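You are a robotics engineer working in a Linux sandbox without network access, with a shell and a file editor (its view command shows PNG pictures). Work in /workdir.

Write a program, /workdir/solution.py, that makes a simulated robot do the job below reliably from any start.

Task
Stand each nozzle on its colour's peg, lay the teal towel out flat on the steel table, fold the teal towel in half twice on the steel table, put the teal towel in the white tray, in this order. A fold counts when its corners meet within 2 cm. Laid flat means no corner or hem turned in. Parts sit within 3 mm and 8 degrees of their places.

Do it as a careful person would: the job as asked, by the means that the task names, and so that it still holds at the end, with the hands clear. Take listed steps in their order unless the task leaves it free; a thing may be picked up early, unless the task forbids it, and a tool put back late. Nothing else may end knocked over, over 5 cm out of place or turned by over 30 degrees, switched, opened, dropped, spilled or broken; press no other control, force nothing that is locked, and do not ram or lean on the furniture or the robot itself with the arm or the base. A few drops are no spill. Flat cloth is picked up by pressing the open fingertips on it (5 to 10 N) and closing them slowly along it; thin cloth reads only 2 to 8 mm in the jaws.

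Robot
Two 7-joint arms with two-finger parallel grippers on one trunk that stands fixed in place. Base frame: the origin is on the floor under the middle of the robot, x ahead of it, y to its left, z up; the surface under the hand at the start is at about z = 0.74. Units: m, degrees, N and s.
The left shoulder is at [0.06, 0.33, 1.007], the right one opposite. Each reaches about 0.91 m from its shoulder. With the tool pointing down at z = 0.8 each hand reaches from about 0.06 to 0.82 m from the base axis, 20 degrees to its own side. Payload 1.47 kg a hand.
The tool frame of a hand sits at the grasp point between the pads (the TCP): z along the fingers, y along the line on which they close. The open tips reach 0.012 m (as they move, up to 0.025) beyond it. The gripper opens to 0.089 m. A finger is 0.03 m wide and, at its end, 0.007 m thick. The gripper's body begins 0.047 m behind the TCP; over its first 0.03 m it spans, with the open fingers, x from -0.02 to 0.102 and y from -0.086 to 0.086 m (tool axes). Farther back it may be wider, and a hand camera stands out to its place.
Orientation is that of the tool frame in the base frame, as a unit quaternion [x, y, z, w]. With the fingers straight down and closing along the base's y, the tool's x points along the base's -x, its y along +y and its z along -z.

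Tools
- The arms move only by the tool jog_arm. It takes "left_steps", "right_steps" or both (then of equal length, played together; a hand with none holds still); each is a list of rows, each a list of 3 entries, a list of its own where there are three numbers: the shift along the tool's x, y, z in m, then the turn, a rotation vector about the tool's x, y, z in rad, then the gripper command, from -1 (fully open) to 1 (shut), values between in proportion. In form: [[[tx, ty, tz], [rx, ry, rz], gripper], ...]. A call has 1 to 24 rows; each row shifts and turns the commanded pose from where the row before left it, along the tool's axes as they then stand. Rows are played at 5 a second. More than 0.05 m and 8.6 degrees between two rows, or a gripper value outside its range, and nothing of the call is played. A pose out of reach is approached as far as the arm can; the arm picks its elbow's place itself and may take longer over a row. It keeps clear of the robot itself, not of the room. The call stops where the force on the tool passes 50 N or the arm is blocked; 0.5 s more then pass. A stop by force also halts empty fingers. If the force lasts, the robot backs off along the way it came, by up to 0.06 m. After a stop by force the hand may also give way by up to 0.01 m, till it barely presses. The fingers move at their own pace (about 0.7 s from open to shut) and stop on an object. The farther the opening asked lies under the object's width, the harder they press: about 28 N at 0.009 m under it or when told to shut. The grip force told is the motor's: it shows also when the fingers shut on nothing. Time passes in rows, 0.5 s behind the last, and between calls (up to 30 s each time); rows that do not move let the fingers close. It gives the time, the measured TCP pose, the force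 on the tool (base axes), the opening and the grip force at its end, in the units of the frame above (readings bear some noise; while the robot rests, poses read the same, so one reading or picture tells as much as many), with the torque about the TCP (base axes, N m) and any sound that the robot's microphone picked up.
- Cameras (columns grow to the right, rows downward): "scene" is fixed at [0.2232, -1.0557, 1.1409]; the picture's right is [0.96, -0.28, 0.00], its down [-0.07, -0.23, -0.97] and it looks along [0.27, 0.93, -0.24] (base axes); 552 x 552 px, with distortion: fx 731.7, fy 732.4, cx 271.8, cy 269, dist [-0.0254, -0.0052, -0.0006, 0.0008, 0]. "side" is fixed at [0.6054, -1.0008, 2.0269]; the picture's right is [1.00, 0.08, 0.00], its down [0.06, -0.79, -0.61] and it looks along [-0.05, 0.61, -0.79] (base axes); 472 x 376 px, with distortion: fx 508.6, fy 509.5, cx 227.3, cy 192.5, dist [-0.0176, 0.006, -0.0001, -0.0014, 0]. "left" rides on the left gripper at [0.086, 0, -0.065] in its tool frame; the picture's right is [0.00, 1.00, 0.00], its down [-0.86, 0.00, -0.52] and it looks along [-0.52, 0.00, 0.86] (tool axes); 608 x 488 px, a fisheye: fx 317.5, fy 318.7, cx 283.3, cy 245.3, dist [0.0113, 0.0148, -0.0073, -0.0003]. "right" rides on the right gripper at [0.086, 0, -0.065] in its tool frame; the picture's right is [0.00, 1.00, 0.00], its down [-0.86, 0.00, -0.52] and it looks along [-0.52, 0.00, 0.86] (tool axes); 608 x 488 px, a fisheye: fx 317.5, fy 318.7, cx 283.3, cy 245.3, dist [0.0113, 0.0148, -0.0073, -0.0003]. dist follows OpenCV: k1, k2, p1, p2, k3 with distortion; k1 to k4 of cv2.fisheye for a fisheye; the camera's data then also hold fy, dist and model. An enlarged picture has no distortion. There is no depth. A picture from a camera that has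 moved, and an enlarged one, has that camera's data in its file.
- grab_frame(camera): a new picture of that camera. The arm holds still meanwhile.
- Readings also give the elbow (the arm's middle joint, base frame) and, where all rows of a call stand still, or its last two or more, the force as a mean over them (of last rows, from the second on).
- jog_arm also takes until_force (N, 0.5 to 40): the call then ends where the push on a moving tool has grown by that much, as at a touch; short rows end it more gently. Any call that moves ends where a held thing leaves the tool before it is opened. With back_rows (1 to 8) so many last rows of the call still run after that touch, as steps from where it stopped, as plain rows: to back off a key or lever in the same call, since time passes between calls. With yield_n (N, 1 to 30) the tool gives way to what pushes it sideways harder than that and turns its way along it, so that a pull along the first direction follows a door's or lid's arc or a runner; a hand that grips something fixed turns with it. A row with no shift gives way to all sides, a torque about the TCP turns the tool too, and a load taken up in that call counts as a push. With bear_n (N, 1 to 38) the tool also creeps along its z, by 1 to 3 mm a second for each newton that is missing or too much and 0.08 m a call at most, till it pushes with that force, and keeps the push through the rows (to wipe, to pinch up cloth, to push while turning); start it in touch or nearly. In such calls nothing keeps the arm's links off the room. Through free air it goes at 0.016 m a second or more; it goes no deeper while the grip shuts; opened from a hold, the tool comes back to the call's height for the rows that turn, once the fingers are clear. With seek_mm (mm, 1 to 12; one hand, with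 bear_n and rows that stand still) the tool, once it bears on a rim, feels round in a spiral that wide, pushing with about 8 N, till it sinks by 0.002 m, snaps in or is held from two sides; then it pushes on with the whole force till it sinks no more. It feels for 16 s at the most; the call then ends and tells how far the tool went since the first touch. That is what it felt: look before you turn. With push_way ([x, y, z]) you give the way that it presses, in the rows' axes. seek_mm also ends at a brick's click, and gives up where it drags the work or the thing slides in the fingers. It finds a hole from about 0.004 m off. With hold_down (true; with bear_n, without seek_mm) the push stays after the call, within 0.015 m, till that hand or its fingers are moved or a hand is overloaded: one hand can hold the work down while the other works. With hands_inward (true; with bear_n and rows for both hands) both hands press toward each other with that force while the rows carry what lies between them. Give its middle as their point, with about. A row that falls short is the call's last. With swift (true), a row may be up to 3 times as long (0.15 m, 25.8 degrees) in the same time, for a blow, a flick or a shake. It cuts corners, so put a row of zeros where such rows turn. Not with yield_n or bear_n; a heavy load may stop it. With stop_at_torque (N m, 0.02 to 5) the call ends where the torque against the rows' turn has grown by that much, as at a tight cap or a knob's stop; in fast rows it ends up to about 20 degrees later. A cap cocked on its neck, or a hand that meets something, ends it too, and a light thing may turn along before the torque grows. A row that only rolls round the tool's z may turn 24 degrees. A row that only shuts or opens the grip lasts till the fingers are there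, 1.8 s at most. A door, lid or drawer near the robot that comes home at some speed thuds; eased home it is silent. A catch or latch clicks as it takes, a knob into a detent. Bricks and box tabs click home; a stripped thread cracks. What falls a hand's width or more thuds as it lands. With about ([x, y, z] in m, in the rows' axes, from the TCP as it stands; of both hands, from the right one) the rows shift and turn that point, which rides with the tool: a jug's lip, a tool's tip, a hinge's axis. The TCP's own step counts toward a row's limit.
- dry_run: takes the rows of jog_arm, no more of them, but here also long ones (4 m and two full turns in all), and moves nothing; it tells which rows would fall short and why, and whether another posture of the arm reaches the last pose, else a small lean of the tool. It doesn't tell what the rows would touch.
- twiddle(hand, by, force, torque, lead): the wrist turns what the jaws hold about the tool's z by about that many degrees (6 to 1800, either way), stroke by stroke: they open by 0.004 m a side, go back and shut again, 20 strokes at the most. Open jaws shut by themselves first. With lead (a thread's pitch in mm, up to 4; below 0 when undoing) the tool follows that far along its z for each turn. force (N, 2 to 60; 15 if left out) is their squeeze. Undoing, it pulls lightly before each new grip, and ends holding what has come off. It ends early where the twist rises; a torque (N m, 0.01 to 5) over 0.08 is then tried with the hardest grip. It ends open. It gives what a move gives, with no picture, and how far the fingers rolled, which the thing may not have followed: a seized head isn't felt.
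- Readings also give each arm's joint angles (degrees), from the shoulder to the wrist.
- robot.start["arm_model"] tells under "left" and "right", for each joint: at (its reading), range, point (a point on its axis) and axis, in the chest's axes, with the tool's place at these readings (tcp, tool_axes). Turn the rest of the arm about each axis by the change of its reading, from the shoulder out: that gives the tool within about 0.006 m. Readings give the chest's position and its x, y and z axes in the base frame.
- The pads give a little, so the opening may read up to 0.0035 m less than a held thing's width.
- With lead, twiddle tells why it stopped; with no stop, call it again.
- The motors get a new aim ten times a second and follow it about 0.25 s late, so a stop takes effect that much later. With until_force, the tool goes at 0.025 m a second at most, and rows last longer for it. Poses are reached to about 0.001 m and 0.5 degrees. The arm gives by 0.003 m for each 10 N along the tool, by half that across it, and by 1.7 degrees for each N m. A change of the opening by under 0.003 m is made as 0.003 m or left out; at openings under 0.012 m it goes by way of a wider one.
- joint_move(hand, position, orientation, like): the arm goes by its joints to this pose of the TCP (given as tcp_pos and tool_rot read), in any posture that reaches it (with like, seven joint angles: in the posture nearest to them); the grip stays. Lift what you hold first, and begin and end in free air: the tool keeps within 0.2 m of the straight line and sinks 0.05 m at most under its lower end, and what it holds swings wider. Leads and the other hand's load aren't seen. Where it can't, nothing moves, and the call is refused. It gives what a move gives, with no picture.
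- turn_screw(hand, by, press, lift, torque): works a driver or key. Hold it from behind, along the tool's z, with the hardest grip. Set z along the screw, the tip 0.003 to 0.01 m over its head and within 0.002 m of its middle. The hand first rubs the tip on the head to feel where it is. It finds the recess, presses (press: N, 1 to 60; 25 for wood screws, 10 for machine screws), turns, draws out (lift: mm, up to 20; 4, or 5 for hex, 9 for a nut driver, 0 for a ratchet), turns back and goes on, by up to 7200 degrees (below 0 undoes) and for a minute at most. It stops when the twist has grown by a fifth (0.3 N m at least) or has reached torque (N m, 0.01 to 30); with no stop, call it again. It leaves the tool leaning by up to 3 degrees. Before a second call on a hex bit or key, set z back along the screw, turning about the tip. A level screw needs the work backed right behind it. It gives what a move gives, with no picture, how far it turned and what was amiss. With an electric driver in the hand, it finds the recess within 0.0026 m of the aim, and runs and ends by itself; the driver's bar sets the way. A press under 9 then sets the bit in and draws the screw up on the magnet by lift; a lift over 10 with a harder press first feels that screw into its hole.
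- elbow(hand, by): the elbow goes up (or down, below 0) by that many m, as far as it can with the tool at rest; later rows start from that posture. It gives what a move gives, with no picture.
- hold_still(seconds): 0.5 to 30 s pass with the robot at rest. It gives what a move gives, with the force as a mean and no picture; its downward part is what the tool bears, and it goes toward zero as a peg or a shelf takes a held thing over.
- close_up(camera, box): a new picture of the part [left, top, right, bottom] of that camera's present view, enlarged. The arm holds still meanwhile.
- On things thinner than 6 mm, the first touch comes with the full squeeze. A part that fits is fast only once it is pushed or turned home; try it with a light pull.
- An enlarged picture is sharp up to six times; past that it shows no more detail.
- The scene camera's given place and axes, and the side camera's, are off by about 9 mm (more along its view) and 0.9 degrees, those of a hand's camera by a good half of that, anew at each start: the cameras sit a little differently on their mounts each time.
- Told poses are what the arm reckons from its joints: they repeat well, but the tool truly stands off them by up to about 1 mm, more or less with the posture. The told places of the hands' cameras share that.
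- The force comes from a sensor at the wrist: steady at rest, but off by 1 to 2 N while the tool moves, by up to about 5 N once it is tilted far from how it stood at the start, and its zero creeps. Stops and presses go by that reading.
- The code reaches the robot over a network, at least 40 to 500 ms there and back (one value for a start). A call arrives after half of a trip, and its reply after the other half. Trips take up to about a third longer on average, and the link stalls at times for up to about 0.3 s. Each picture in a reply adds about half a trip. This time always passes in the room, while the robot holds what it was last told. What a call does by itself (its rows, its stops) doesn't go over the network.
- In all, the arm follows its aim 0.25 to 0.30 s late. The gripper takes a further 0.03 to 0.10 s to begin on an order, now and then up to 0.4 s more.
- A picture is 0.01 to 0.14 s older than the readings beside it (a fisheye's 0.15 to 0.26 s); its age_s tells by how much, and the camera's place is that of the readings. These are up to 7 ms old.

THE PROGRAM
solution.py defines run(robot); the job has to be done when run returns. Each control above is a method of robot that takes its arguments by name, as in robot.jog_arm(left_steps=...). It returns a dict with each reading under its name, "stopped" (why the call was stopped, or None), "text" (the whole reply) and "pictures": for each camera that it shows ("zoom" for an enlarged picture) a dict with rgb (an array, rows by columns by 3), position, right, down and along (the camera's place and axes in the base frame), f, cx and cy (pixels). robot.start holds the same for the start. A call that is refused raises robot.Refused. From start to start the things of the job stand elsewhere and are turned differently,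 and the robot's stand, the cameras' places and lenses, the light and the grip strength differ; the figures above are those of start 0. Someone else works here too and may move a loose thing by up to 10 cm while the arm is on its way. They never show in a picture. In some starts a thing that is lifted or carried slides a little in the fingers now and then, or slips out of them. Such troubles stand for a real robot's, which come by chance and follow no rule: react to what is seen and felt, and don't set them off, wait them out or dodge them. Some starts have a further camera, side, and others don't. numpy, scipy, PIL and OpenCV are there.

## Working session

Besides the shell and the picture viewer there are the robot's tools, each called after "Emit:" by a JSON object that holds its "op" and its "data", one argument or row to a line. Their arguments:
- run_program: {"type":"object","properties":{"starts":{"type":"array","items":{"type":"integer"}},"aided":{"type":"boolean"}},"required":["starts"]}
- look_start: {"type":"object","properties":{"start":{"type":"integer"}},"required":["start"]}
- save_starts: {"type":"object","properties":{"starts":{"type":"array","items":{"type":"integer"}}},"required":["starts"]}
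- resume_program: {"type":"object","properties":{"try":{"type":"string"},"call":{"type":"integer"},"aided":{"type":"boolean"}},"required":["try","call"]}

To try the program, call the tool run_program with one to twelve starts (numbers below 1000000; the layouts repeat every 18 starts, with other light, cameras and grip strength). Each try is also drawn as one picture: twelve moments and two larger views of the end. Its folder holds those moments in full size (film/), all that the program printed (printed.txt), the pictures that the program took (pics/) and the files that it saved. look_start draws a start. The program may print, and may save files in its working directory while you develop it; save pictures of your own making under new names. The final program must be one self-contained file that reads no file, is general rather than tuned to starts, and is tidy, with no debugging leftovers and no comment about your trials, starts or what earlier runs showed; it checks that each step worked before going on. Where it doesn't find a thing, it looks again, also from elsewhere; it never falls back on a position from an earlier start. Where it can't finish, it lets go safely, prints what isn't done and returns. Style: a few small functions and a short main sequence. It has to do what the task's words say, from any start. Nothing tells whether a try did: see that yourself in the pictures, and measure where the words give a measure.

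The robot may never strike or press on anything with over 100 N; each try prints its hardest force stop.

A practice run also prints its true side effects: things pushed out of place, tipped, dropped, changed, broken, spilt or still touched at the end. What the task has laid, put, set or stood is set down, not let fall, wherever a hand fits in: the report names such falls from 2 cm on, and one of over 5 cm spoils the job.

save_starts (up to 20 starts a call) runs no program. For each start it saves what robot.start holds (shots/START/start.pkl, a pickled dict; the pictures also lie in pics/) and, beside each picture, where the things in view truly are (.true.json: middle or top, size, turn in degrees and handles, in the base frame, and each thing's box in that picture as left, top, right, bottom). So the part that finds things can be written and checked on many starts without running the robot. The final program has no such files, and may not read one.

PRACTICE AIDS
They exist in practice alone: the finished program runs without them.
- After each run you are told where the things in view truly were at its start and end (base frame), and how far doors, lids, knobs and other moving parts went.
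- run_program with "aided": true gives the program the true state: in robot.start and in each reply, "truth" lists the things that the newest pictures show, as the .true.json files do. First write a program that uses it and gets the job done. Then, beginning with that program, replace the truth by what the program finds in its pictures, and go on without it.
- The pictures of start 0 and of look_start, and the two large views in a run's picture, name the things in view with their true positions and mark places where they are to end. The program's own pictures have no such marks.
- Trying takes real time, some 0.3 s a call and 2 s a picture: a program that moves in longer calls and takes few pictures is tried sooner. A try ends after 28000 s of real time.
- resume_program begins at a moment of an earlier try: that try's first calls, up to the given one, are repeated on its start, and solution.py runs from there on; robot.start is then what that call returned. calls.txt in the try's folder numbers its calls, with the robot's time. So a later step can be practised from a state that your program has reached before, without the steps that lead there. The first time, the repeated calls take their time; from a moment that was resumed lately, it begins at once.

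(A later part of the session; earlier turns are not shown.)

```bash
cd /workdir/dev; cat p5_see.py p6_cloth.py
```

```text
# ---------------------------------------------------------------- seeing the towel and the tray

CELL = 0.002
GRID = np.stack(np.meshgrid(np.arange(0.2, 1.1, CELL), np.arange(-0.7, 0.7, CELL), indexing="ij"), -1)
CLOTH_Z = TABLE + 0.002
Tip = namedtuple("Tip", "place inward flaw")


def look_down(rig, bench):
    """Both cameras' views of the middle of the table."""
    rig.move({hand: [rig.pose(hand, (bench.front + 0.10, bench.middle + 0.15 * SIDE[hand], 1.05), yaw=180 * SIDE[hand],
                              lean=(20, -8 * SIDE[hand]), gap=OPEN)] for hand in HANDS}, swift=True)
    return [rig.look(hand) for hand in HANDS]


def cloth_in(view, points):
    return view.sample(view.mask("teal").astype(np.float32), points, CLOTH_Z) > 0.5


class Towel:
    """The towel's outline on the table top, as far as all views agree on it."""

    def __init__(self, views):
        self.views = views
        seen = np.all([cloth_in(view, GRID) for view in views], 0).astype(np.uint8)
        outlines = cv2.findContours(seen, cv2.RETR_EXTERNAL, cv2.CHAIN_APPROX_NONE)[0]
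        outline = max(outlines, key=cv2.contourArea, default=np.zeros((1, 1, 2), np.int32))
        self.mask = cv2.drawContours(np.zeros_like(seen), [outline], 0, 1, cv2.FILLED)
        self.outline = GRID[outline[:, 0, 1], outline[:, 0, 0]]
        self.area = self.mask.sum() * CELL ** 2
        centre, size, turn = cv2.minAreaRect((self.outline * 1000).astype(np.float32))
        self.centre, self.size = np.array(centre) / 1000, np.sort(size)[::-1] / 1000
        self.along = heading((turn + 90 * (size[0] < size[1])) % 180)       # the long side, pointing left
        self.across = np.array([self.along[1], -self.along[0]])             # the short side, pointing away

    def covers(self, points):
        cells = np.clip(np.round((points - GRID[0, 0]) / CELL).astype(int), 0, np.array(self.mask.shape) - 1)
        return self.mask[cells[..., 0], cells[..., 1]] > 0

    def tips(self):
        """The outline's points; the flaw (degrees) is small for a square corner between straight hems."""
        ring = ndimage.gaussian_filter1d(self.outline, 0.8, axis=0, mode="wrap")
        run = np.cumsum(distance(ring, np.roll(ring, 1, 0)))
        marks = np.arange(0, run[-1], CELL)
        ring = np.stack([np.interp(marks, run, part, period=run[-1]) for part in ring.T], 1) if len(marks) else ring
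        ahead, behind = (np.array([bearing(np.roll(ring, way * count, 0) - ring) for count in (6, 12, 20)]) for way in (-1, 1))
        angles = (behind - ahead) % 360
        sharpness = angles[:2].mean(0)
        tips = []
        for i in np.flatnonzero((sharpness == ndimage.minimum_filter1d(sharpness, 21, mode="wrap")) & (angles[1] < 135)):
            bends = sum(abs(wrapped(leg[0, i] - leg[2, i])) for leg in (ahead, behind))
            flaw = np.abs(angles[:, i] - [104, 97, 94]).mean() + 0.5 * bends
            tips.append(Tip(ring[i], heading(ahead[1, i] + angles[1, i] / 2), flaw))
        return tips

    def corner(self, left, far):
        """The outline's farthest point toward a corner of the box around it; `left` and `far` are 1 or -1."""
        return self.outline[(self.outline @ (left * self.along + far * self.across)).argmax()]

    def bluntness(self):
        """By how much each corner falls short of the box around the outline."""
        return [distance(self.corner(left, far), self.centre + self.size / 2 * (left, far) @ [self.along, self.across])
                for left in (1, -1) for far in (1, -1)]


class Tray:
    """The tray, found by the thin bright line of its rim."""

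    def __init__(self, view):
        level = np.log(view.sample(view.balanced.mean(-1), GRID, RIM_Z) + 0.05)
        lines = np.minimum(cv2.morphologyEx(level, cv2.MORPH_TOPHAT, np.ones((5, 5), np.uint8)), 0.15)
        lines = cv2.GaussianBlur(lines - cv2.blur(lines, (9, 9)), (0, 0), 0.8)
        self.score, self.centre, self.turn = max((self.match(lines, turn) for turn in np.arange(-45, 46, 1.5)),
                                                 key=lambda match: match[0])

    @staticmethod
    def axes(turn):
        return heading(np.array([turn, turn + 90]))

    def match(self, lines, turn):
        corners = np.array([[1, 1], [1, -1], [-1, -1], [-1, 1]]) * TRAY / 2 @ self.axes(turn)
        cells = np.round((corners[:, ::-1] / CELL + 92) * 16).astype(np.int32)
        stencil = cv2.polylines(np.zeros((185, 185), np.uint8), [cells], True, 255, 1, cv2.LINE_AA, 4).astype(np.float32)
        scores = cv2.filter2D(lines, -1, stencil / stencil.sum(), borderType=cv2.BORDER_CONSTANT)
        return scores.max(), GRID[np.unravel_index(scores.argmax(), scores.shape)], turn

    def outside(self, points):
        """How far points lie outside the rim; below 0 inside it."""
        return (np.abs((points - self.centre) @ self.axes(self.turn).T) - TRAY / 2).max(-1)


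# ---------------------------------------------------------------- handling cloth

TOUCH_Z = TABLE + TIPS          # TCP height at which the fingertips meet the table
PINCH_GAP, PINCH_INSET = 0.04, 0.015
BITE = PINCH_INSET + PINCH_GAP / 2                   # so much cloth is gathered into the jaws at a corner
Grip = namedtuple("Grip", "place closing camera")    # bearings of the jaws' line and, roughly, of the camera


def corner_grip(place, inward, camera):
    return Grip(place + PINCH_INSET * inward, bearing(inward), camera)


def grip_pose(rig, hand, grip, z, gap=PINCH_GAP):
    """The pose for a grip, leaning only about the jaws' line so that both fingertips stay level."""
    need = reaching_lean(hand, (*grip.place, TOUCH_Z))
    closing = grip.closing
    if need.any():
        closing = bearing(need) + 90 + np.clip(wrapped(closing - bearing(need) - 90, 180), -55, 55)
    yaws = SIDE[hand] * ((SIDE[hand] * (closing + 90) - 25) % 180 + np.array([25, 205]))
    yaw = max((yaw for yaw in yaws if abs(yaw) < 305), key=lambda yaw: -heading(yaw) @ heading(grip.camera))
    lean = heading(yaw) * (need @ need) / (need @ heading(yaw)) if need.any() else need
    return rig.pose(hand, grip.place, z, yaw, lean, gap)


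def can_pinch(bench, tray, hand, grip):
    """Whether the hand reaches the place, with its fingertips on the table and clear of the rack and the tray's rim."""
    prints = grip.place + np.array(list(itertools.product((-0.027, 0.027), (-0.015, 0.015)))) @ Tray.axes(grip.closing)
    outside = tray.outside(prints)
    return (prints[:, 0].min() > bench.front - 0.01 and np.linalg.norm(reaching_lean(hand, (*grip.place, TOUCH_Z))) < 22
            and (outside.min() > 0.005 or outside.max() < -0.005)
            and min(distance(prints, peg).min() for peg in bench.pegs.values()) > 0.037)


def holds(rig, hand):
    return rig.aim[hand][6] == 0 and rig.width(hand) > 0.0007


def still_there(rig, hand, towel, place):
    patch = place + np.stack(np.meshgrid(*[np.arange(-0.03, 0.031, CELL)] * 2), -1)
    changed = np.mean(cloth_in(rig.look(hand), patch) != towel.covers(patch))
    note("  changed", hand, changed)  #D
    return changed < 0.3


def pinch(rig, towel, grips):
    """Press the open fingertips on the cloth, close them along it and lift a little; tells whether all hold."""
    above = {hand: grip_pose(rig, hand, grip, TOUCH_Z + 0.09) for hand, grip in grips.items()}
    rig.move({hand: [pose] for hand, pose in above.items()}, swift=True)
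    if not all(distance(rig.place(hand), above[hand][:3]) < 0.006 and still_there(rig, hand, towel, grip.place)
               for hand, grip in grips.items()):
        return False
    rig.move({hand: [rig.pose(hand, z=TOUCH_Z + 0.03)] for hand in grips})
    for hand in grips:
        rig.go(hand, z=TOUCH_Z - 0.005, until_force=4)
    rig.move({hand: [rig.pose(hand, z=rig.aim[hand][2] - 0.0045)] for hand in grips})
    note("  press", [(rig.aim[hand].round(3), rig.force(hand)[2]) for hand in grips])  #D
    if all(rig.place(hand)[2] < TOUCH_Z + 0.018 for hand in grips):
        rig.move({hand: [rig.pose(hand, gap=share * PINCH_GAP) for share in (0.7, 0.4, 0)] for hand in grips})
        rig.move({hand: [rig.pose(hand, z=rig.aim[hand][2] + 0.02)] for hand in grips}, step=0.01)
        note("  lifted", [rig.width(hand) for hand in grips])  #D
        zoom(grips)  #D
        if all(holds(rig, hand) for hand in grips):
            return True
    let_go(rig, grips)
    return False


def let_go(rig, hands, gap=0.035):
    rig.move({hand: [rig.pose(hand, gap=gap)] for hand in hands})
    zoom(hands)  #D
    rig.move({hand: [rig.pose(hand, z=max(rig.aim[hand][2] + 0.03, TOUCH_Z + 0.09))] for hand in hands})


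def park(rig, bench, hand):
    rig.move({hand: [rig.pose(hand, (0.38, bench.middle + 0.37 * SIDE[hand], 1.08), yaw=180 * SIDE[hand], lean=(0, 0))]},
             swift=True)


def span_of(rig):
    return distance(rig.place("left"), rig.place("right"))


def carry(rig, bench, span, stations, yaws=None, **options):
    """Move both hands abreast, `span` apart, through (distance from the front edge, height) stations."""
    middle = bench.middle + max(span - LENGTH + 0.03, 0) / 2 * (stations[-1][1] < 0.1)
    rig.move({hand: [rig.reaching(hand, (bench.front + x, middle + SIDE[hand] * span / 2, TOUCH_Z + height),
                                  yaw=yaws and yaws[hand]) for x, height in stations] for hand in HANDS}, **options)
    return all(holds(rig, hand) for hand in HANDS)


def trail(rig, bench, hand):
    """Hang the towel from one pinch and draw it across the table, so that its farthest corner trails behind."""
    side = SIDE[hand]
    rig.move({OTHER[hand]: [rig.pose(OTHER[hand], z=max(rig.aim[OTHER[hand]][2], 0.9), gap=OPEN)]})
    park(rig, bench, OTHER[hand])
    rig.move({hand: [rig.pose(hand, z=max(rig.aim[hand][2], TOUCH_Z + 0.15)),
                     *(rig.reaching(hand, (bench.front + x, bench.middle + y * side, TOUCH_Z + height), yaw=200 * side)
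                       for x, y, height in ((0.14, -0.13, 0.43), (0.16, -0.01, 0.37), (0.19, 0.19, 0.18)))]})


def put_down(rig, bench, hand):
    """End a trail: lower the pinch to the table and let go of it."""
    rig.move({hand: [rig.reaching(hand, (bench.front + 0.28, bench.middle + 0.17 * SIDE[hand], TOUCH_Z + 0.02))]})
    let_go(rig, [hand])
    park(rig, bench, hand)


def set_down(rig, bench):
    """Bring whatever cloth is still held down onto the middle of the table, and let go of it."""
    hands = [hand for hand in HANDS if holds(rig, hand)]
    if len(hands) == 2:
        carry(rig, bench, min(span_of(rig), 0.3), [(0.2, 0.01)])
    elif hands:
        trail(rig, bench, hands[0])
        put_down(rig, bench, hands[0])
    let_go(rig, HANDS)
```

```bash
cd /workdir/dev; cat p7_spread.py p8_fold.py
```

```text
# ---------------------------------------------------------------- spreading the towel

LAYING = np.array([(-0.01, 0.26), (0.08, 0.22), (0.27, 0.035), (0.30, 0.005)])     # (from the front edge, height)


def tip_grip(hand, tip):
    return corner_grip(tip.place, tip.inward, 50 * SIDE[hand])


def take_first_tip(rig, bench, tray, towel, misses):
    """Pinch what looks most like a corner, or else the cloth's middle; gives the hand that holds it."""
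    depth = ndimage.distance_transform_edt(towel.mask * (GRID[..., 0] > bench.front))
    middle = Tip(GRID[np.unravel_index(depth.argmax(), depth.shape)], heading(90), 60)
    options = [(tip.flaw + 30 * distance(tip.place, SHOULDER[hand][:2]) + 25 * sum(distance(m, tip.place) < 0.03 for m in misses),
                hand, tip) for tip in [*towel.tips(), middle] for hand in HANDS if can_pinch(bench, tray, hand, tip_grip(hand, tip))]
    if not options:
        raise Unfinished("no part of the towel is within reach")
    _, hand, tip = min(options, key=lambda option: option[0])
    note("first", hand, tip, true_index(tip.place))  #D
    park(rig, bench, OTHER[hand])
    if pinch(rig, towel, {hand: tip_grip(hand, tip)}):
        return hand
    misses.append(tip.place)
    return None


def take_trailing_tip(rig, bench, tray, hand):
    """Pinch the corner that trails behind the other hand, which lets go first if it is in the way."""
    anchor = OTHER[hand]
    for _ in range(3):
        rig.go(hand, (bench.front + 0.05, bench.middle + 0.12 * SIDE[hand], 1.02), yaw=180 * SIDE[hand], lean=(20, 0),
               gap=OPEN, swift=True)
        towel = Towel([rig.look(hand)])
        tips = [tip for tip in towel.tips() if can_pinch(bench, tray, hand, tip_grip(hand, tip))
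                and SIDE[hand] * (tip.place[1] - bench.middle) > -0.13]
        tip = max(tips, key=lambda tip: SIDE[hand] * tip.place[1] - 0.0007 * tip.flaw, default=None)
        plan_image("next", towel, bench, [tip.place] if tip else [])  #D
        note("next", hand, tip, tip and true_index(tip.place))  #D
        if holds(rig, anchor) and (tip is None or distance(tip.place, rig.place(anchor)[:2]) < 0.2):
            put_down(rig, bench, anchor)
        elif tip and pinch(rig, towel, {hand: tip_grip(hand, tip)}):
            return True
    return False


def stretch(rig, bench, yaws):
    """Lift the towel by both pinches and draw it taut; gives their distance, or None if one let it slip."""
    span = max(span_of(rig) - 0.04, 0.19)
    rig.move({hand: [rig.pose(hand, z=max(rig.aim[hand][2], TOUCH_Z + 0.08))] for hand in HANDS})
    if carry(rig, bench, span, [(0.13, 0.33)], yaws) and carry(rig, bench, 0.48, [(0.13, 0.33)], until_force=2):
        note("taut", span_of(rig), rig.force("left"), rig.force("right"), rig.width("left"), rig.width("right"))  #D
        return span_of(rig)
    note("LOST in stretch", span_of(rig), rig.width("left"), rig.width("right"))  #D
    return None


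def lay(rig, bench, span, way=1, release="plain"):
    """Lay the hanging towel down, the hands moving away from the robot (`way` 1) or toward it (-1)."""
    stations = LAYING.copy() if way > 0 else LAYING * [-1, 1] + [0.345, 0]
    if release == "drop": stations[-1] += [-0.01 * way, 0.02]  #D
    if not (carry(rig, bench, span, stations[:1]) and carry(rig, bench, span, stations[1:], step=0.03)):
        return set_down(rig, bench)
    outward = {hand: unit([way, SIDE[hand]]) for hand in HANDS}
    zoom(HANDS)  #D
    if release == "reverse":  #D
        rig.move({hand: [rig.pose(hand, z=TOUCH_Z - 0.002)] for hand in HANDS})  #D
        rig.move({hand: [rig.pose(hand, rig.aim[hand][:2] + k * 0.017 * outward[hand], gap=k * 0.034) for k in (0.33, 0.66, 1)] for hand in HANDS})  #D
    if release == "wipe":  #D
        rig.move({hand: [rig.pose(hand, gap=0.014)] for hand in HANDS})  #D
        rig.move({hand: [rig.pose(hand, rig.aim[hand][:2] + 0.03 * outward[hand])] for hand in HANDS}, step=0.01)  #D
        return let_go(rig, HANDS, 0.014)  #D
    let_go(rig, HANDS)


def lay_by_diagonal(rig, bench, tray, anchor):
    """Go hand over hand to the trailing corner until two opposite corners are held; laid so, a long hem lies free."""
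    for attempt in range(4):
        hand = OTHER[anchor]
        trail(rig, bench, anchor)
        if not (holds(rig, anchor) and take_trailing_tip(rig, bench, tray, hand)):
            break
        span = holds(rig, anchor) and stretch(rig, bench, {hand: 200 * SIDE[hand] for hand in HANDS})
        if span and (span > 0.42 or attempt == 3):
            return lay(rig, bench, span - 0.035)
        anchor = hand if holds(rig, hand) else anchor
        if not holds(rig, anchor):
            break
    set_down(rig, bench)


def free_hems(bench, tray, towel):
    """Pairs of tips with what may be a whole long hem between them, as (flaw, {hand: grip}, side of the cloth)."""
    found = []
    for left, right in itertools.permutations(towel.tips(), 2):
        hem = left.place - right.place
        normal = heading(bearing(hem) - 90)
        way = np.sign(normal @ (left.inward + right.inward))
        line = np.linspace(left.place, right.place, 20)[2:-2]
        grips = {hand: corner_grip(tip.place, tip.inward, 45 * SIDE[hand]) for hand, tip in zip(HANDS, (left, right))}
        if (abs(np.linalg.norm(hem) - LENGTH + 0.01) < 0.035 and abs(bearing(hem) - 90) < 50
                and min(left.flaw, right.flaw) < 30 and towel.covers(line + 0.025 * way * normal).mean() > 0.85
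                and towel.covers(line - 0.02 * way * normal).mean() < 0.35
                and all(can_pinch(bench, tray, hand, grip) for hand, grip in grips.items())):
            found.append((2 * min(left.flaw, right.flaw) + 0.3 * max(left.flaw, right.flaw), grips, way))
    return found


def lay_by_hem(rig, bench, towel, grips, way, flip=False, release="plain"):
    """Lift the towel by the ends of a long hem and lay it down again with the other hem trailing."""
    if flip:  #D
        grips = {hand: grip._replace(camera=(225 if way > 0 else -45) * SIDE[hand]) for hand, grip in grips.items()}  #D
    note("hem", way, flip, release, [true_index(g.place) for g in grips.values()])  #D
    if not pinch(rig, towel, grips):
        return
    yaws = {}
    for hand, grip in grips.items():
        yaw = rig.aim[hand][3]
        closing = grip.closing + wrapped(yaw - 90 - grip.closing, 180)
        yaws[hand] = yaw + wrapped(bearing(np.array([way, SIDE[hand] * (1 if flip else -1)])) - closing)
        yaws[hand] = SIDE[hand] * np.clip(SIDE[hand] * yaws[hand], 30, 305)
    if span := stretch(rig, bench, yaws):
        lay(rig, bench, span - 0.018, way if flip else -way, release)
    else:
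        set_down(rig, bench)


def lies_flat(towel):
    return (np.abs(towel.size - [LENGTH, WIDTH]).max() < 0.014 and max(towel.bluntness()) < 0.012
            and towel.area > 0.95 * towel.size.prod())


def spread(rig, bench):
    misses, held, stalls, area = [], 1, 0, 0
    plan = list(VARIANT["plan"])  #D
    for count in range(11):
        views = look_down(rig, bench)
        towel, tray = Towel(views), Tray(views[1])
        report("spread", towel, bench)  #D
        if towel.area < 0.005:
            raise Unfinished("the towel was not found on the table")
        if lies_flat(towel) and count > 4 or count == 10 and towel.area > 0.085:  #D
            return towel
        stalls = stalls + 1 if towel.area < min(area + 0.005, 0.75 * LENGTH * WIDTH) else 0
        area = towel.area
        hems = free_hems(bench, tray, towel)
        if hems and stalls < 2:
            _, grips, way = min(hems, key=lambda hem: hem[0] + 25 * (hem[2] == -held))
            flip, release = plan[count % len(plan)]  #D
            ZOOM[0] = "left" if area > 0.08 else False  #D
            lay_by_hem(rig, bench, towel, grips, way, flip, release)
            ZOOM[0] = False  #D
            held = way if flip else -way
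        elif anchor := take_first_tip(rig, bench, tray, towel, misses):
            lay_by_diagonal(rig, bench, tray, anchor)
            held, stalls, area = 1, 0, 0
    raise Unfinished("the towel could not be laid flat")


# ---------------------------------------------------------------- folding

def turn_over(rig, ends):
    """Carry the pinched hem over in a low arc to {hand: (place, turn of the hand, outward)} and put it down."""
    ways = {hand: [] for hand in ends}
    for hand, (place, turn, _) in ends.items():
        start = rig.aim[hand]
        for cos, sin in heading(np.linspace(0, 180, 16)[2:]):
            share = (1 - cos) / 2
            z = TOUCH_Z + 0.007 + 0.36 * distance(start[:2], place) * sin
            ways[hand].append(rig.reaching(hand, (*(start[:2] + share * (place - start[:2])), z), yaw=start[3] + share * turn))
    rig.move(ways)
    if not all(holds(rig, hand) for hand in ends):
        return False
    zoom(ends)  #D
    if VARIANT["release"] == "wipe":  #D
        rig.move({hand: [rig.pose(hand, gap=0.014)] for hand in ends})
        rig.move({hand: [rig.pose(hand, place + 0.035 * outward)] for hand, (place, _, outward) in ends.items()}, step=0.01)
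        let_go(rig, ends, 0.014)
    else:  #D
        let_go(rig, ends)  #D
    return True


def fold_lengthwise(rig, bench, towel):
    """Lay the far corners on the near ones."""
    for _ in range(3):
        grips, ends = {}, {}
        for hand, side in SIDE.items():
            from_far, from_near = (-unit(side * towel.along + far * towel.across) for far in (1, -1))
            grips[hand] = corner_grip(towel.corner(side, 1), from_far, -45 * side)
            ends[hand] = (towel.corner(side, -1) + VARIANT["land"] * from_near, -90 * side, -from_near)
        ZOOM[0] = "left"  #D
        if pinch(rig, towel, grips):
            return turn_over(rig, ends)
        ZOOM[0] = False  #D
        towel = Towel(look_down(rig, bench))
        report("refold1", towel, bench)  #D
    return False


def fold_across(rig, bench, towel):
    """Lay the strip's right end on its left end."""
    park(rig, bench, "left")
    right, left = (towel.centre + way * towel.size[0] / 2 * towel.along for way in (-1, 1))
    ZOOM[0] = "right"  #D
    return (pinch(rig, towel, {"right": corner_grip(right, towel.along, 0)})
            and turn_over(rig, {"right": (left - VARIANT["land"] * towel.along, 0, towel.along)}))


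# ---------------------------------------------------------------- the tray

def look_at_tray(rig, bench):
    rig.go("right", (bench.front + 0.11, bench.middle - 0.27, 1.04), yaw=-180, lean=(20, 0), swift=True)
    tray = Tray(rig.look("right"))
    note("tray", tray.score, tray.centre, tray.turn, truth("tray"))  #D
    return tray


def slide_tray(rig, tray, shift, turn):
    """Take the tray by the middle of its left rim and slide it; tells whether the rim was gripped."""
    start, end = (centre + TRAY[1] / 2 * heading(angle + 90)
                  for centre, angle in ((tray.centre, tray.turn), (tray.centre + shift, tray.turn + turn)))
    z = TOUCH_Z + 0.01
    rig.move({"right": [grip_pose(rig, "right", Grip(start, tray.turn + 90, 0), z + 0.07, 0.026)]}, swift=True)
    rig.go("right", z=z + 0.022)
    gripped = rig.go("right", z=z, until_force=5)
    if gripped:
        rig.go("right", gap=0)
        gripped = rig.width("right") > 0.001
    note("  rim", gripped, rig.width("right"), rig.force("right"))  #D
    if gripped:
        rig.go("right", end, yaw=rig.aim["right"][3] + turn, step=0.015)
    let_go(rig, ["right"], 0.026)
    return gripped


def make_room(rig, bench):
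    """Slide the tray aside if it stands where the towel is to lie; gives the (shift, turn) that undoes it."""
    undo = np.zeros(3)
    for _ in range(4):
        tray = look_at_tray(rig, bench)
        shift = np.array([0, bench.middle - LENGTH / 2 - 0.032 - TRAY[1] / 2 - tray.centre[1]])
        if shift[1] > 0.2 * abs(np.radians(tray.turn)) - 0.008:
            break
        if slide_tray(rig, tray, np.minimum(shift, 0), -tray.turn):
            undo -= [*np.minimum(shift, 0), -tray.turn]
    return undo


def put_in_tray(rig, bench, towel):
    """Take the packet by its fold, and lay it in the tray."""
    fold = towel.centre - towel.size[0] / 2 * towel.along
    if not pinch(rig, towel, {"right": corner_grip(fold, towel.along, 0)}):
        return False
    ZOOM[0] = False  #D
    hang = towel.size[0]
    rig.move({"right": [rig.reaching("right", (*towel.centre, TOUCH_Z + hang + 0.04))]}, step=0.025)
    peek("scene")  #D
    rig.move({"right": [rig.reaching("right", (bench.front + 0.16, bench.middle - 0.26, TOUCH_Z + hang + 0.06), yaw=-180)]}, step=0.03)
    tray = Tray(rig.look("right"))
    note("tray", tray.score, tray.centre, tray.turn, truth("tray"))  #D
    way = heading(tray.turn)
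    stations = [(hang / 2 + 0.005, hang + 0.04), (hang / 2, hang), (0.04 - hang / 2, 0.035), (0.012 - hang / 2, 0.012)]
    rig.move({"right": [rig.reaching("right", (*(tray.centre + x * way), TOUCH_Z + height), yaw=tray.turn - 270)
                        for x, height in stations]}, step=0.02)
    peek("scene")  #D
    let_go(rig, ["right"], 0.025)
    return True
```

```bash
cd /workdir/dev; cat e10.py e9.py dbg.py build.py rs.py r0.py
```

```text
def ridge_track(rig, hand, ridge_at, way, stations, yaw):
    return [rig.pose(hand, ridge_at + x * way, TOUCH_Z + h, yaw, -tilt * way) for x, h, tilt in stations]

def fold1(rig, bench, towel):
    grips = {hand: Grip(towel.centre + side * (towel.size[0] / 2 - 0.022) * towel.along, bearing(towel.across), 90 * side) for hand, side in SIDE.items()}
    if not pinch(rig, towel, grips): return
    hang = 0.115
    half = span_of(rig) / 2
    at = {hand: np.array([bench.front + 0.28, bench.middle - 0.01 + side * half]) for hand, side in SIDE.items()}
    way = np.array([-1., 0])
    rig.move({hand: [rig.pose(hand, z=TOUCH_Z + hang + 0.02), rig.reaching(hand, (*at[hand], TOUCH_Z + hang + 0.02), yaw=270 * SIDE[hand])] for hand in HANDS}, step=0.025)
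    rig.move({hand: ridge_track(rig, hand, at[hand], way, [(0.01, hang + 0.005, 10), (0.09, hang - 0.03, 15), (0.17, 0.035, 30), (0.185, 0.02, 35)], 270 * SIDE[hand]) for hand in HANDS}, step=0.015)
    rig.move({hand: [rig.pose(hand, gap=0.015)] for hand in HANDS})
    rig.move({hand: [rig.pose(hand, rig.aim[hand][:2] + 0.03 * way, z=TOUCH_Z + 0.05), rig.pose(hand, rig.aim[hand][:2] + 0.04 * way, z=TOUCH_Z + 0.09)] for hand in HANDS}, step=0.02)

def test(rig, place, closing, gap, press, rows=3):
    h = "right"
    rig.move({h: [grip_pose(rig, h, Grip(place, closing, 0), TOUCH_Z + 0.035, gap)]})
    rig.go(h, z=TOUCH_Z - 0.02, until_force=4)
    z = rig.aim[h][2] - press
    rig.go(h, z=z)
    f = rig.force(h)[2]
    if gap > 0.05:
        rig.play({h: [rig.pose(h, gap=g) for g in np.linspace(gap, 0, rows + 1)[1:]]}, bear_n=max(2, float(f)))
    else:
        rig.move({h: [rig.pose(h, gap=g) for g in np.linspace(gap, 0, rows + 1)[1:]]})
    f2 = rig.force(h)[2]; z2 = rig.place(h)[2]
    rig.go(h, z=z2 + 0.025)
    note("TEST", place, gap, press, "z", z, z2, "F", f, f2, "w", rig.width(h))
    zoom([h], 100)
    rig.go(h, z=z2)
    rig.move({h: [rig.pose(h, gap=g) for g in np.linspace(0, gap, 3)[1:]]})
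    rig.go(h, z=TOUCH_Z + 0.04)

def run(robot):
    rig, bench = resumed(robot)
    towel = Towel(look_down(rig, bench)); report("spread", towel, bench)
    fold1(rig, bench, towel)
    towel = Towel(look_down(rig, bench)); report("fold1", towel, bench)
    park(rig, bench, "left")
    ZOOM[0] = "right"
    c = bearing(towel.along)
    for along, across, gap, press in ((0.12, 0, 0.04, 0.001), (0.04, -0.03, 0.04, 0.0045), (-0.04, 0, 0.07, 0.0045), (-0.12, 0, 0.04, 0.009), (0.12, 0.06, 0.04, 0.0045), (0.04, 0.03, 0.05, 0.0045), (-0.1, -0.02, 0.05, 0.0045)):
        test(rig, towel.centre + along * towel.along + across * towel.across, c, gap, press)
    towel = Towel(look_down(rig, bench)); report("fold1", towel, bench)
def run(robot):
    seed = int(abs(robot.start["left_tcp_pos"][0]) * 1e4) + int(abs(robot.start["right_tcp_pos"][0]) * 1e4)
    plan = [(False, "plain"), (True, "wipe"), (False, "drop"), (True, "plain"), (False, "reverse")]
    VARIANT["plan"] = plan[seed % 5:] + plan[:seed % 5]
    VARIANT["release"] = ["wipe", "open"][seed // 5 % 2]
    VARIANT["land"] = 0.025
    note("VARIANT", VARIANT["release"])
    rig = Rig(robot)
    bench = survey(rig)
    place_nozzles(rig, bench)
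    park(rig, bench, "left")
    undo = make_room(rig, bench)
    try:
        towel = spread(rig, bench)
    except Unfinished as e:
        print(e); return
    if not fold_lengthwise(rig, bench, towel): return
    ZOOM[0] = False
    towel = Towel(look_down(rig, bench)); report("fold1", towel, bench)
    if not fold_across(rig, bench, towel): return
    ZOOM[0] = False
    towel = Towel(look_down(rig, bench)); report("fold2", towel, bench)
    park(rig, bench, "left")
    slide_tray(rig, look_at_tray(rig, bench), undo[:2], undo[2])
    put_in_tray(rig, bench, towel)
    towel = Towel(look_down(rig, bench)); report("end", towel, bench)
import time as _time, pickle as _pickle
_LOG = []
_T0 = _time.time()
_ROB = None
def _fmt(a):
    if isinstance(a, (float, np.floating)): return f"{a:.4f}".rstrip("0")
    if isinstance(a, np.ndarray) and a.dtype.kind == "f": return str(np.round(a, 4).tolist()).replace(" ", "")
    if isinstance(a, dict): return "{" + " ".join(f"{k}:{_fmt(v)}" for k, v in a.items()) + "}"
    if isinstance(a, (list, tuple)): return "[" + ",".join(_fmt(v) for v in a) + "]"
    return str(a)
def note(*a):
    if _ROB is None: print(*map(_fmt, a)); return
    with open("log.txt", "a") as f: f.write(f"[{_ROB.n} {_ROB.last.get('clock', 0):.0f}s] " + " ".join(map(_fmt, a)) + "\n")
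def truth(name):
    for t in (_ROB.last.get("truth") or [] if _ROB else []):
        if name in t["name"]: return t
def tt():
    t = truth("towel")
    return t and (t["own_corners"], t["lies_open"])
def peek(*cams):
    for c in cams:
        if c in _ROB.start["pictures"] or c == "scene": _ROB.grab_frame(camera=c)
def dump(tag, obj):
    if _ROB is not None: _pickle.dump(obj, open(f"d{_ROB.n:03d}_{tag}.pkl", "wb"))
def dimg(tag, img):
    if _ROB is not None: cv2.imwrite(f"d{_ROB.n:03d}_{tag}.png", img)
class _Spy:
    def __init__(s, robot):
        s.robot, s.start, s.Refused, s.n, s.last = robot, robot.start, robot.Refused, 0, dict(robot.start)
    def __getattr__(s, name):
        def f(**k):
            r = getattr(s.robot, name)(**k)
            s.n += 1; s.last.update(r)
            with open("trace.txt", "a") as o:
                t = truth("towel")
                o.write(f"{s.n} {name} t={s.last['clock']} w={_time.time()-_T0:.0f} " + _fmt({a: (len(b) if a.endswith('steps') else b) for a, b in k.items()}) + " " + " ".join(f"{h[0]}:{s.last[h+'_tcp_pos']} F{s.last[h+'_wrist_force']} g{s.last[h+'_grip_width']}/{s.last[h+'_grasp_force']} e{s.last[h+'_elbow']} q{s.last[h+'_joint angles']}".replace(", ", ",") for h in HANDS if h + "_steps" in k or k.get("hand") == h) + (f" T{t['own_corners']} {t['lies_open']}".replace(", ", ",") if t and name == "grab_frame" else "") + (f" STOP {r['stopped']}" if r.get("stopped") else "") + "".join(" | " + l for l in r["text"].split("\n") if not l.startswith(("left_", "right_", "chest", "clock", "left joints allow", "right joints allow")) and name not in ("grab_frame", "close_up")) + "\n")
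            if name in ("grab_frame", "close_up") and s.last.get("truth"):
                with open("truths.txt", "a") as o: o.write(repr((s.n, s.last["truth"])) + "\n")
            return r
        return f
_run = run
def run(robot):
    global _ROB
    _ROB = _Spy(robot)
    _run(_ROB)
def plan_image(tag, towel, bench, marks=()):
    sel = (slice(int((bench.front - 0.25) / CELL), int((bench.front + 0.22) / CELL)), slice(int((bench.middle + 0.4) / CELL), int((bench.middle + 1.0) / CELL)))
    g = cv2.resize(GRID[sel].astype(np.float32), None, fx=1.5, fy=1.5)[::-1, ::-1].copy()
    v = towel.views[0]
    im = np.clip(v.sample(v.balanced, g, CLOTH_Z) * 170, 0, 255).astype(np.uint8)[:, :, ::-1].copy()
    px = lambda p: tuple(int(round(a)) for a in ((g[0, 0] - p[:2]) / (CELL / 1.5))[::-1])
    for p in towel.outline[::3]: cv2.circle(im, px(p), 0, (0, 255, 255), -1)
    t = tt()
    for i, k in enumerate(t[0] if t else []):
        cv2.circle(im, px(np.array(k)), 2, (0, 0, 255), -1); cv2.putText(im, str(i), px(np.array(k)), 0, 0.5, (0, 0, 255), 1)
    for p in marks: cv2.circle(im, px(np.array(p)), 6, (255, 0, 0), 1)
    dimg(tag, im)
ZOOM = [False]
def zoom(hands, size=70):
    if not ZOOM[0]: return
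    for hand in hands:
        if ZOOM[0] is not True and hand != ZOOM[0]: continue
        p = _ROB.last["pictures"].get(hand) if 0 else _ROB.start["pictures"][hand]
        cx, cy = p["cx"], p["cy"] + 35
        _ROB.close_up(camera=hand, box=[int(cx - size), int(cy - size), int(cx + size), int(cy + size)])
def flatness():
    c = np.array(tt()[0]); d = lambda i, j: round(float(distance(c[i], c[j])) * 1000)
    return f"sides {d(0,1)} {d(2,3)} | {d(1,2)} {d(0,3)} | {d(0,2)} {d(1,3)} z{((c[:,2]-0.74)*1000).round().astype(int).tolist()} open {tt()[1]}"
VARIANT = {"lay": (0.04, 0.004), "fold": (0.04, 0.003, 0.012), "release": "wipe"}
def true_index(place):
    t = tt()
    if not t: return None
    d = distance(np.array(t[0])[:, :2], place); return int(d.argmin()), round(float(d.min()), 3)
def report(tag, towel, bench):
    note(tag.upper(), flatness() if tt() else "", "| size", towel.size.round(3), "fill", round(towel.area / max(towel.size.prod(), 1e-6), 3), "blunt", (np.array(towel.bluntness()) * 1000).round().astype(int).tolist(), "flaws", [int(t.flaw) for t in towel.tips()])
    plan_image(tag, towel, bench)
import sys, glob, re
final = '--final' in sys.argv
extra = [a for a in sys.argv[1:] if a.endswith('.py')]
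src = ''.join(open(f).read() for f in sorted(glob.glob('/workdir/dev/p[0-9]*.py')))
if final:
    src = ''.join(l for l in src.splitlines(True) if not l.rstrip().endswith('#D')).rstrip() + '\n'
else:
    src += ''.join('\n' + open(f).read() for f in extra)
    if 'def run(' not in src: src += '\ndef run(robot): pass\n'
    src += '\n' + open('/workdir/dev/dbg.py').read()
    open('/workdir/dev/sol.py', 'w').write(src)
if '--lib' not in sys.argv: open('/workdir/solution.py', 'w').write(src)
compile(src, 's', 'exec')
"""rs.py RUN: writes r0.py, the state that a resumed program lacks."""
import sys,re,pickle,json,numpy as np
from off import *
d='/workdir/runs/'+sys.argv[1]
st=pickle.load(open('/workdir/shots/0/start.pkl','rb'))
model=json.loads(json.dumps(st['arm_model'],default=lambda a:np.asarray(a).tolist()))
fx=fixes(d); log=open(d+'/log.txt').read()
pegs=np.array(eval(re.search(r'pegs (\[.*?\])',log).group(1))).reshape(4,2)
cams={h:{k:v for k,v in json.load(open(pics(d,'*'+h)[0][:-4]+'.json')).items() if k in('cx','cy')} for h in('left','right')}
open('r0.py','w').write(f'''
def resumed(robot):
    robot.start.setdefault("arm_model", {model!r})
    robot.start.setdefault("chest position", [0.0, 0.0, 1.0071])
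    robot.start["pictures"] = {cams!r}
    rig = Rig(robot)
    rig.fix = dict(left=np.array({fx['left'].tolist()}), right=np.array({fx['right'].tolist()}))
    bench = Bench.__new__(Bench)
    pegs = np.array({pegs.tolist()})
    bench.pegs, bench.rack = dict(zip(COLOURS, pegs)), pegs.mean(0)
    bench.front, bench.middle = bench.rack[0] - 0.142, pegs[:, 1].min() - 0.043 - LENGTH / 2
    rig.wall = bench.wall = bench.rack[1] + 0.245
    return rig, bench
''')

def resumed(robot):
    robot.start.setdefault("arm_model", {'left': {'at': [24.17, -20.43, -4.53, 128.89, -1.66, 71.51, -159.61], 'range': [[-175.0, 175.0], [-116.0, 118.0], [-175.0, 175.0], [-3.0, 181.0], [-175.0, 175.0], [-95.0, 178.0], [-175.0, 175.0]], 'point': [[0.06, 0.33, 0.0], [0.06, 0.33, 0.0], [-0.0333, 0.3719, 0.2746], [0.0131, 0.3556, 0.2928], [0.3413, 0.2356, 0.2576], [0.3413, 0.2356, 0.2576], [0.4124, 0.2091, 0.1606]], 'axis': [[0.0, 0.0, -1.0], [0.4095, 0.9123, 0.0], [0.3185, -0.143, -0.9371], [0.3406, 0.9398, -0.0276], [-0.8885, 0.3314, 0.3174], [0.3494, 0.937, -0.0001], [0.0003, 0.0, 1.0]], 'slides': [False, False, False, False, False, False, False], 'tcp': [0.4124, 0.2091, 0.0108], 'tool_axes': [[-1.0, 0.001, 0.0003], [0.001, 1.0, 0.0], [-0.0003, 0.0, -1.0]]}, 'right': {'at': [56.28, -10.84, -26.35, 111.88, -4.97, 77.87, -148.82], 'range': [[-175.0, 175.0], [-116.0, 118.0], [-175.0, 175.0], [-3.0, 181.0], [-175.0, 175.0], [-95.0, 178.0], [-175.0, 175.0]], 'point': [[0.06, -0.33, 0.0], [0.06, -0.33, 0.0], [0.0294, -0.3758, 0.2878], [0.0745, -0.3503, 0.2966], [0.3777, -0.1733, 0.3003], [0.3777, -0.1733, 0.3003], [0.4427, -0.1338, 0.2034]], 'axis': [[0.0, 0.0, 1.0], [-0.8317, 0.5552, 0.0], [-0.1044, -0.1564, 0.9822], [-0.5033, 0.8601, 0.0835], [0.8349, 0.5089, -0.2096], [-0.5207, 0.8538, -0.0012],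 [0.0011, -0.0008, -1.0]], 'slides': [False, False, False, False, False, False, False], 'tcp': [0.4428, -0.1339, 0.0536], 'tool_axes': [[-1.0, -0.0034, -0.0011], [-0.0034, 1.0, -0.0008], [0.0011, -0.0008, -1.0]]}})
    robot.start.setdefault("chest position", [0.0, 0.0, 1.0071])
    robot.start["pictures"] = {'left': {'cx': 283.3, 'cy': 245.3}, 'right': {'cx': 283.3, 'cy': 245.3}}
    rig = Rig(robot)
    rig.fix = dict(left=np.array([0.0036574, 0.0014131, 0.0005748, 0.0112619, -0.0070363, -0.0018150999999999998]), right=np.array([0.0030522, -0.0008184, 0.0001728, -0.0006383, -0.011139, 0.009428599999999999]))
    bench = Bench.__new__(Bench)
    pegs = np.array([[0.5398, 0.336], [0.5395, 0.2819], [0.5394, 0.2278], [0.5392, 0.1737]])
    bench.pegs, bench.rack = dict(zip(COLOURS, pegs)), pegs.mean(0)
    bench.front, bench.middle = bench.rack[0] - 0.142, pegs[:, 1].min() - 0.043 - LENGTH / 2
    rig.wall = bench.wall = bench.rack[1] + 0.245
    return rig, bench
```

```bash
cd /workdir/dev; cat show.py sm.py view.py off.py t8.py t11.py fake.py; nproc; free -g; ls /workdir/runs | tr '\n' ' '
```

```text
import sys,glob,cv2,os
from view import mont
d=sorted(glob.glob('/workdir/runs/*'))[-1] if len(sys.argv)<2 or sys.argv[1]=='-' else '/workdir/runs/'+sys.argv[1]
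os.system(f"grep -v -e changed -e SPREAD -e press {d}/log.txt | cut -c1-170")
ims=[cv2.imread(f) for f in sorted(glob.glob(d+'/d*.png'))[1:]]+[cv2.imread(f)[130:470,100:500] for f in sorted(glob.glob(d+'/pics/*scene.png')) if '/000' not in f]+[cv2.imread(f) for f in sorted(glob.glob(d+'/pics/*zoom.png'))]
w=int(sys.argv[2]) if len(sys.argv)>2 else 300
mont(ims,w=w,h=int(w*0.85),cols=1600//w)
import sys,re,glob
for d in sorted(glob.glob(f'/workdir/runs/{sys.argv[1]}')):
    out='== '+d.split('/')[-1]
    for l in open(d+'/log.txt'):
        n,l=re.match(r'\[(\d+) \d+s\] *(.*)',l).groups(); w=l.split()
        if w[0] in('SPREAD','FOLD1','FOLD2','END','REFOLD1','PACKET'):
            o=re.search(r'open ([\d.]+)',l); out+=f"\n{n}:{w[0][:6].replace('SPREAD','')} {o and o.group(1)}"
            if len(sys.argv)>2 and (not o or float(o.group(1))>0.8 or w[0]!='SPREAD'): out+=' '+re.sub(r'open [\d.]+ |size |fill [\d.]+ | flaws.*|sides ','',l[len(w[0]):].replace(', ',','))
        elif w[0]=='first': out+=f" first{w[1][0].upper()}{w[-1]}"
        elif w[0]=='hem': out+=f" HEM{w[1][:-1]}{' flip' if w[2]=='True' else ''} {w[3]} {w[4]}"
        elif w[0]=='next': out+=f" >{w[1][0].upper()}{w[-1].replace('0.0','.0')}"
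        elif w[0]=='changed' and float(w[2])>0.25: out+=f" chg{w[2][:4]}"
        elif w[0]=='lifted': out+=' w'+'/'.join(f"{float(x)*1000:.1f}" for x in w[1].strip('[]').split(','))
        elif w[0]=='taut': out+=f" T{w[1][:5]}"
        elif w[0]=='LOST': out+=f" LOST{w[3][:4]}"
        elif w[0] in('MISS','caught'): out+=f" {w[0]}{n}"
        elif w[0]=='VARIANT': out+=l[7:]
    print(out)
import glob,sys,numpy as np,cv2
def mont(fs,out='/workdir/pics/v.png',w=400,h=330,cols=4):
    im=[]
    for f in fs:
        a=cv2.imread(f) if isinstance(f,str) else f
        s=min(w/a.shape[1],h/a.shape[0]); a=cv2.resize(a,None,fx=s,fy=s,interpolation=cv2.INTER_AREA)
        b=np.zeros((h,w,3),np.uint8); b[:a.shape[0],:a.shape[1]]=a[:h,:w]
        if isinstance(f,str): cv2.putText(b,'/'.join(f.split('/')[-1:])[:-4],(3,14),0,0.5,(0,0,255),1)
        im.append(b)
    while len(im)%cols: im.append(im[0]*0)
    cv2.imwrite(out,np.vstack([np.hstack(im[i:i+cols]) for i in range(0,len(im),cols)]))
if __name__=='__main__':
    w,h,cols=map(int,sys.argv[1].split('x'))
    mont([f for f in sys.argv[2:] if '/000_' not in f],w=w,h=h,cols=cols)
import json,glob,numpy as np,cv2,re
def load(f):
    p=json.load(open(f[:-4]+'.json')); p['rgb']=cv2.imread(f)[:,:,::-1].copy()
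    for k in('position','right','down','along'): p[k]=np.array(p[k])
    return p
def pics(d,pat='*'):
    return sorted(f for f in glob.glob(f'{d}/pics/{pat}.png'))
class R: pass
def fixes(d):
    for l in open(d+'/log.txt'):
        if 'calib' in l:
            v=np.array(eval(re.search(r'fix (\[.*?\])',l).group(1)))/1000
            return dict(left=v[:6],right=v[6:])
def truths(d):
    return dict(eval(l) for l in open(d+'/truths.txt'))
import sol,json
from sol import *
from off import *
from view import mont
import os
def shots_before(d,n):
    "the left/right pictures that belong to plan image number n"
    out=[]; 
    tr=[l.split() for l in open(d+'/trace.txt')]
    k=sum(1 for l in tr[:n] if l[1] in('grab_frame','close_up'))
    fs=[f for f in pics(d) if '/000_' not in f]
    fx=fixes(d)
    return [View(load(f),fx['left' if 'left' in f else 'right']) for f in fs[k-2:k]]
if __name__=='__main__':
    ims=[]
    for d,n in (('009_start5',34),('009_start5',67),('009_start7',33),('009_start12',32),('009_start5',99),('009_start5',128)):
        vs=shots_before('../runs/'+d,n); t=Towel(vs); c=t.points.mean(0)
        g=np.stack(np.meshgrid(np.arange(0.17,-0.17,-0.001),np.arange(0.26,-0.26,-0.001),indexing='ij'),-1)+c
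        v=vs[0]; a=v.sample(v.balanced,g,CLOTH_Z)[:,:,1:].mean(-1); m=v.sample(v.mask('teal'),g,CLOTH_Z)>0
        ims.append(cv2.cvtColor(np.clip(128+(a/np.median(a[m])-1)*700,0,255).astype(np.uint8),cv2.COLOR_GRAY2BGR))
    mont(ims,w=520,h=340,cols=3)
import re,glob,sys,collections
res=collections.defaultdict(list)
for d in sorted(glob.glob(f'/workdir/runs/{sys.argv[1]}')):
    z=None; hem=None
    for l in open(d+'/log.txt'):
        if 'SPREAD' in l and 'z[' in l:
            nz=eval(re.search(r'z(\[.*?\])',l).group(1)); o=float(re.search(r'open ([\d.]+)',l).group(1))
            if hem and o>0.85 and ok:
                for i in range(4): res[(hem[0],'held' if i in hem[1] else 'trail')].append(f"{z[i] if po>0.85 else '-'}>{nz[i]}")
            z=nz; po=o; hem=None; ok=False
        elif '] hem ' in l:
            w=l.split(); hem=(w[4][0]+w[5],[c[0] for c in eval(w[6])])
        elif 'taut' in l: ok=True
for k in sorted(res): print(k,' '.join(res[k]))
"""A kinematic stand-in for the robot, to catch coding errors before a slow run."""
import pickle,sys,os,numpy as np,cv2
from scipy.spatial.transform import Rotation as R
import sol
from sol import *
import time; time.sleep=lambda s:None
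class Fake:
    class Refused(Exception): pass
    def __init__(s,shapes):
        s.start=pickle.load(open('/workdir/shots/0/start.pkl','rb')); s.r={k:v for k,v in s.start.items() if k not in('pictures','truth')}
        s.shapes=shapes; s.k=0; s.n=0; s.was=False; s.tray=np.array([0.615,-0.405])
    def reply(s,**k):
        s.n+=1
        if s.n>3000: raise SystemExit('too many calls')
        return dict(s.r,**dict(dict(stopped=None,text='',pictures={}),**k))
    def jog_arm(s,**k):
        stopped=None
        for h in HANDS:
            rows=k.get(h+'_steps',[]); assert len(rows)<=24
            p=np.array(s.r[h+'_tcp_pos']); q=R.from_quat(s.r[h+'_tool_rot'])
            for t,w,g in rows:
                m=3 if k.get('swift') else 1
                assert np.linalg.norm(t)<=0.05*m and np.degrees(np.linalg.norm(w))<=8.6*m,(t,w)
                p=p+q.apply(t); q=q*R.from_rotvec(w); old=s.r[h+'_grip_width']; s.r[h+'_grip_width']=max((1-g)/2*OPEN,0.002)
                if old<0.003 and s.r[h+'_grip_width']>0.003: s.was=True
                if k.get('until_force')==2 and abs(p[1]+0.06)>s.span/2: stopped='force'; break
            if rows and p[2]<TOUCH_Z and 'until_force' in k: p[2]=TOUCH_Z+0.002; stopped='force'
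            s.r[h+'_tcp_pos']=p.tolist(); s.r[h+'_tool_rot']=q.as_quat().tolist()
        return s.reply(stopped=stopped)
    span=0.43
    def __getattr__(s,name): return lambda **k:s.reply()
    def grab_frame(s,camera):
        if camera=='scene': return s.reply()
        if s.was: s.k=min(s.k+1,len(s.shapes)-1); s.was=False
        p=dict(s.start['pictures'][camera]); q=R.from_quat(s.r[camera+'_tool_rot'])
        p.update(position=np.array(s.r[camera+'_tcp_pos'])+q.apply([0.086,0,-0.065]),right=q.apply([0,1,0]),down=q.apply([-0.857,0,-0.515]),along=q.apply([-0.515,0,0.857]))
        v=View(p,np.zeros(6)); h,w=p['rgb'].shape[:2]; px=np.stack(np.meshgrid(np.arange(w),np.arange(h)),-1)
        g=v.on_plane(px,TABLE+0.002); im=np.full((h,w,3),170,np.uint8)
        top=np.zeros((1200,1600),np.uint8); cv2.fillPoly(top,[((np.array(s.shapes[s.k])+[0,0.8])*1000)[:,::-1].astype(np.int32)],1)
        g2=v.on_plane(px,RIM_Z); im[abs((abs(g2-s.tray)-TRAY/2).max(-1))<0.002]=230
        im[cv2.remap(top,((g[...,1]+0.8)*1000).astype(np.float32),(g[...,0]*1000).astype(np.float32),cv2.INTER_NEAREST)>0]=(20,110,108)
        p['rgb']=im
        return s.reply(pictures={camera:p})
class B: pass
def bench():
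    b=Bench.__new__(Bench); b.pegs=dict(zip(COLOURS,np.array([[0.59,0.336-0.054*i] for i in range(4)]))); b.rack=np.array([0.59,0.255]); b.front=0.448; b.wall=0.5; b.middle=-0.0615; return b
def rect(x0,x1,y0,y1): return [(x0,y0),(x1,y0),(x1,y1),(x0,y1)]
heap=[(0.55,-0.1),(0.62,-0.16),(0.7,-0.1),(0.7,0.02),(0.6,0.05)]
tri=[(0.72,0.16),(0.72,-0.28),(0.51,-0.14)]
flat=rect(0.48,0.75,-0.254,0.131); strip=rect(0.48,0.615,-0.254,0.131); packet=rect(0.48,0.615,-0.06,0.131)
if __name__=='__main__':
    os.makedirs('/tmp/f',exist_ok=True); os.chdir('/tmp/f'); open('log.txt','w')
    sol.survey=lambda rig:(turn_cameras_outward(rig),bench())[1]; sol.place_nozzles=lambda *a:None; sol.Rig.tuck_elbow=lambda *a:None
    sol.run(Fake(eval(sys.argv[1])))
    os.system("grep -v -e changed -e press -e lifted log.txt | cut -c1-130 | tail -%s"%(sys.argv[2] if len(sys.argv)>2 else 30))
2
               total        used        free      shared  buff/cache   available
Mem:               3           0           3           0           0           3
Swap:              0           0           0
002_start0 003_start0 004_start1 004_start10 004_start16 004_start17 004_start2 004_start8 005_start10 005_start13 005_start17 006_start10 007_start10 007_start12 007_start15 007_start17 007_start3 007_start8 008_start11 008_start12 008_start6 008_start7 009_start10 009_start12 009_start14 009_start5 009_start7 009_start9 010_start19 010_start24 010_start25 010_start27 010_start29 010_start35 011_start36 011_start37 011_start38 011_start39 011_start41 011_start42 011_start43 011_start45 011_start46 011_start48 011_start49 011_start53 012_start48 013_start48 
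```

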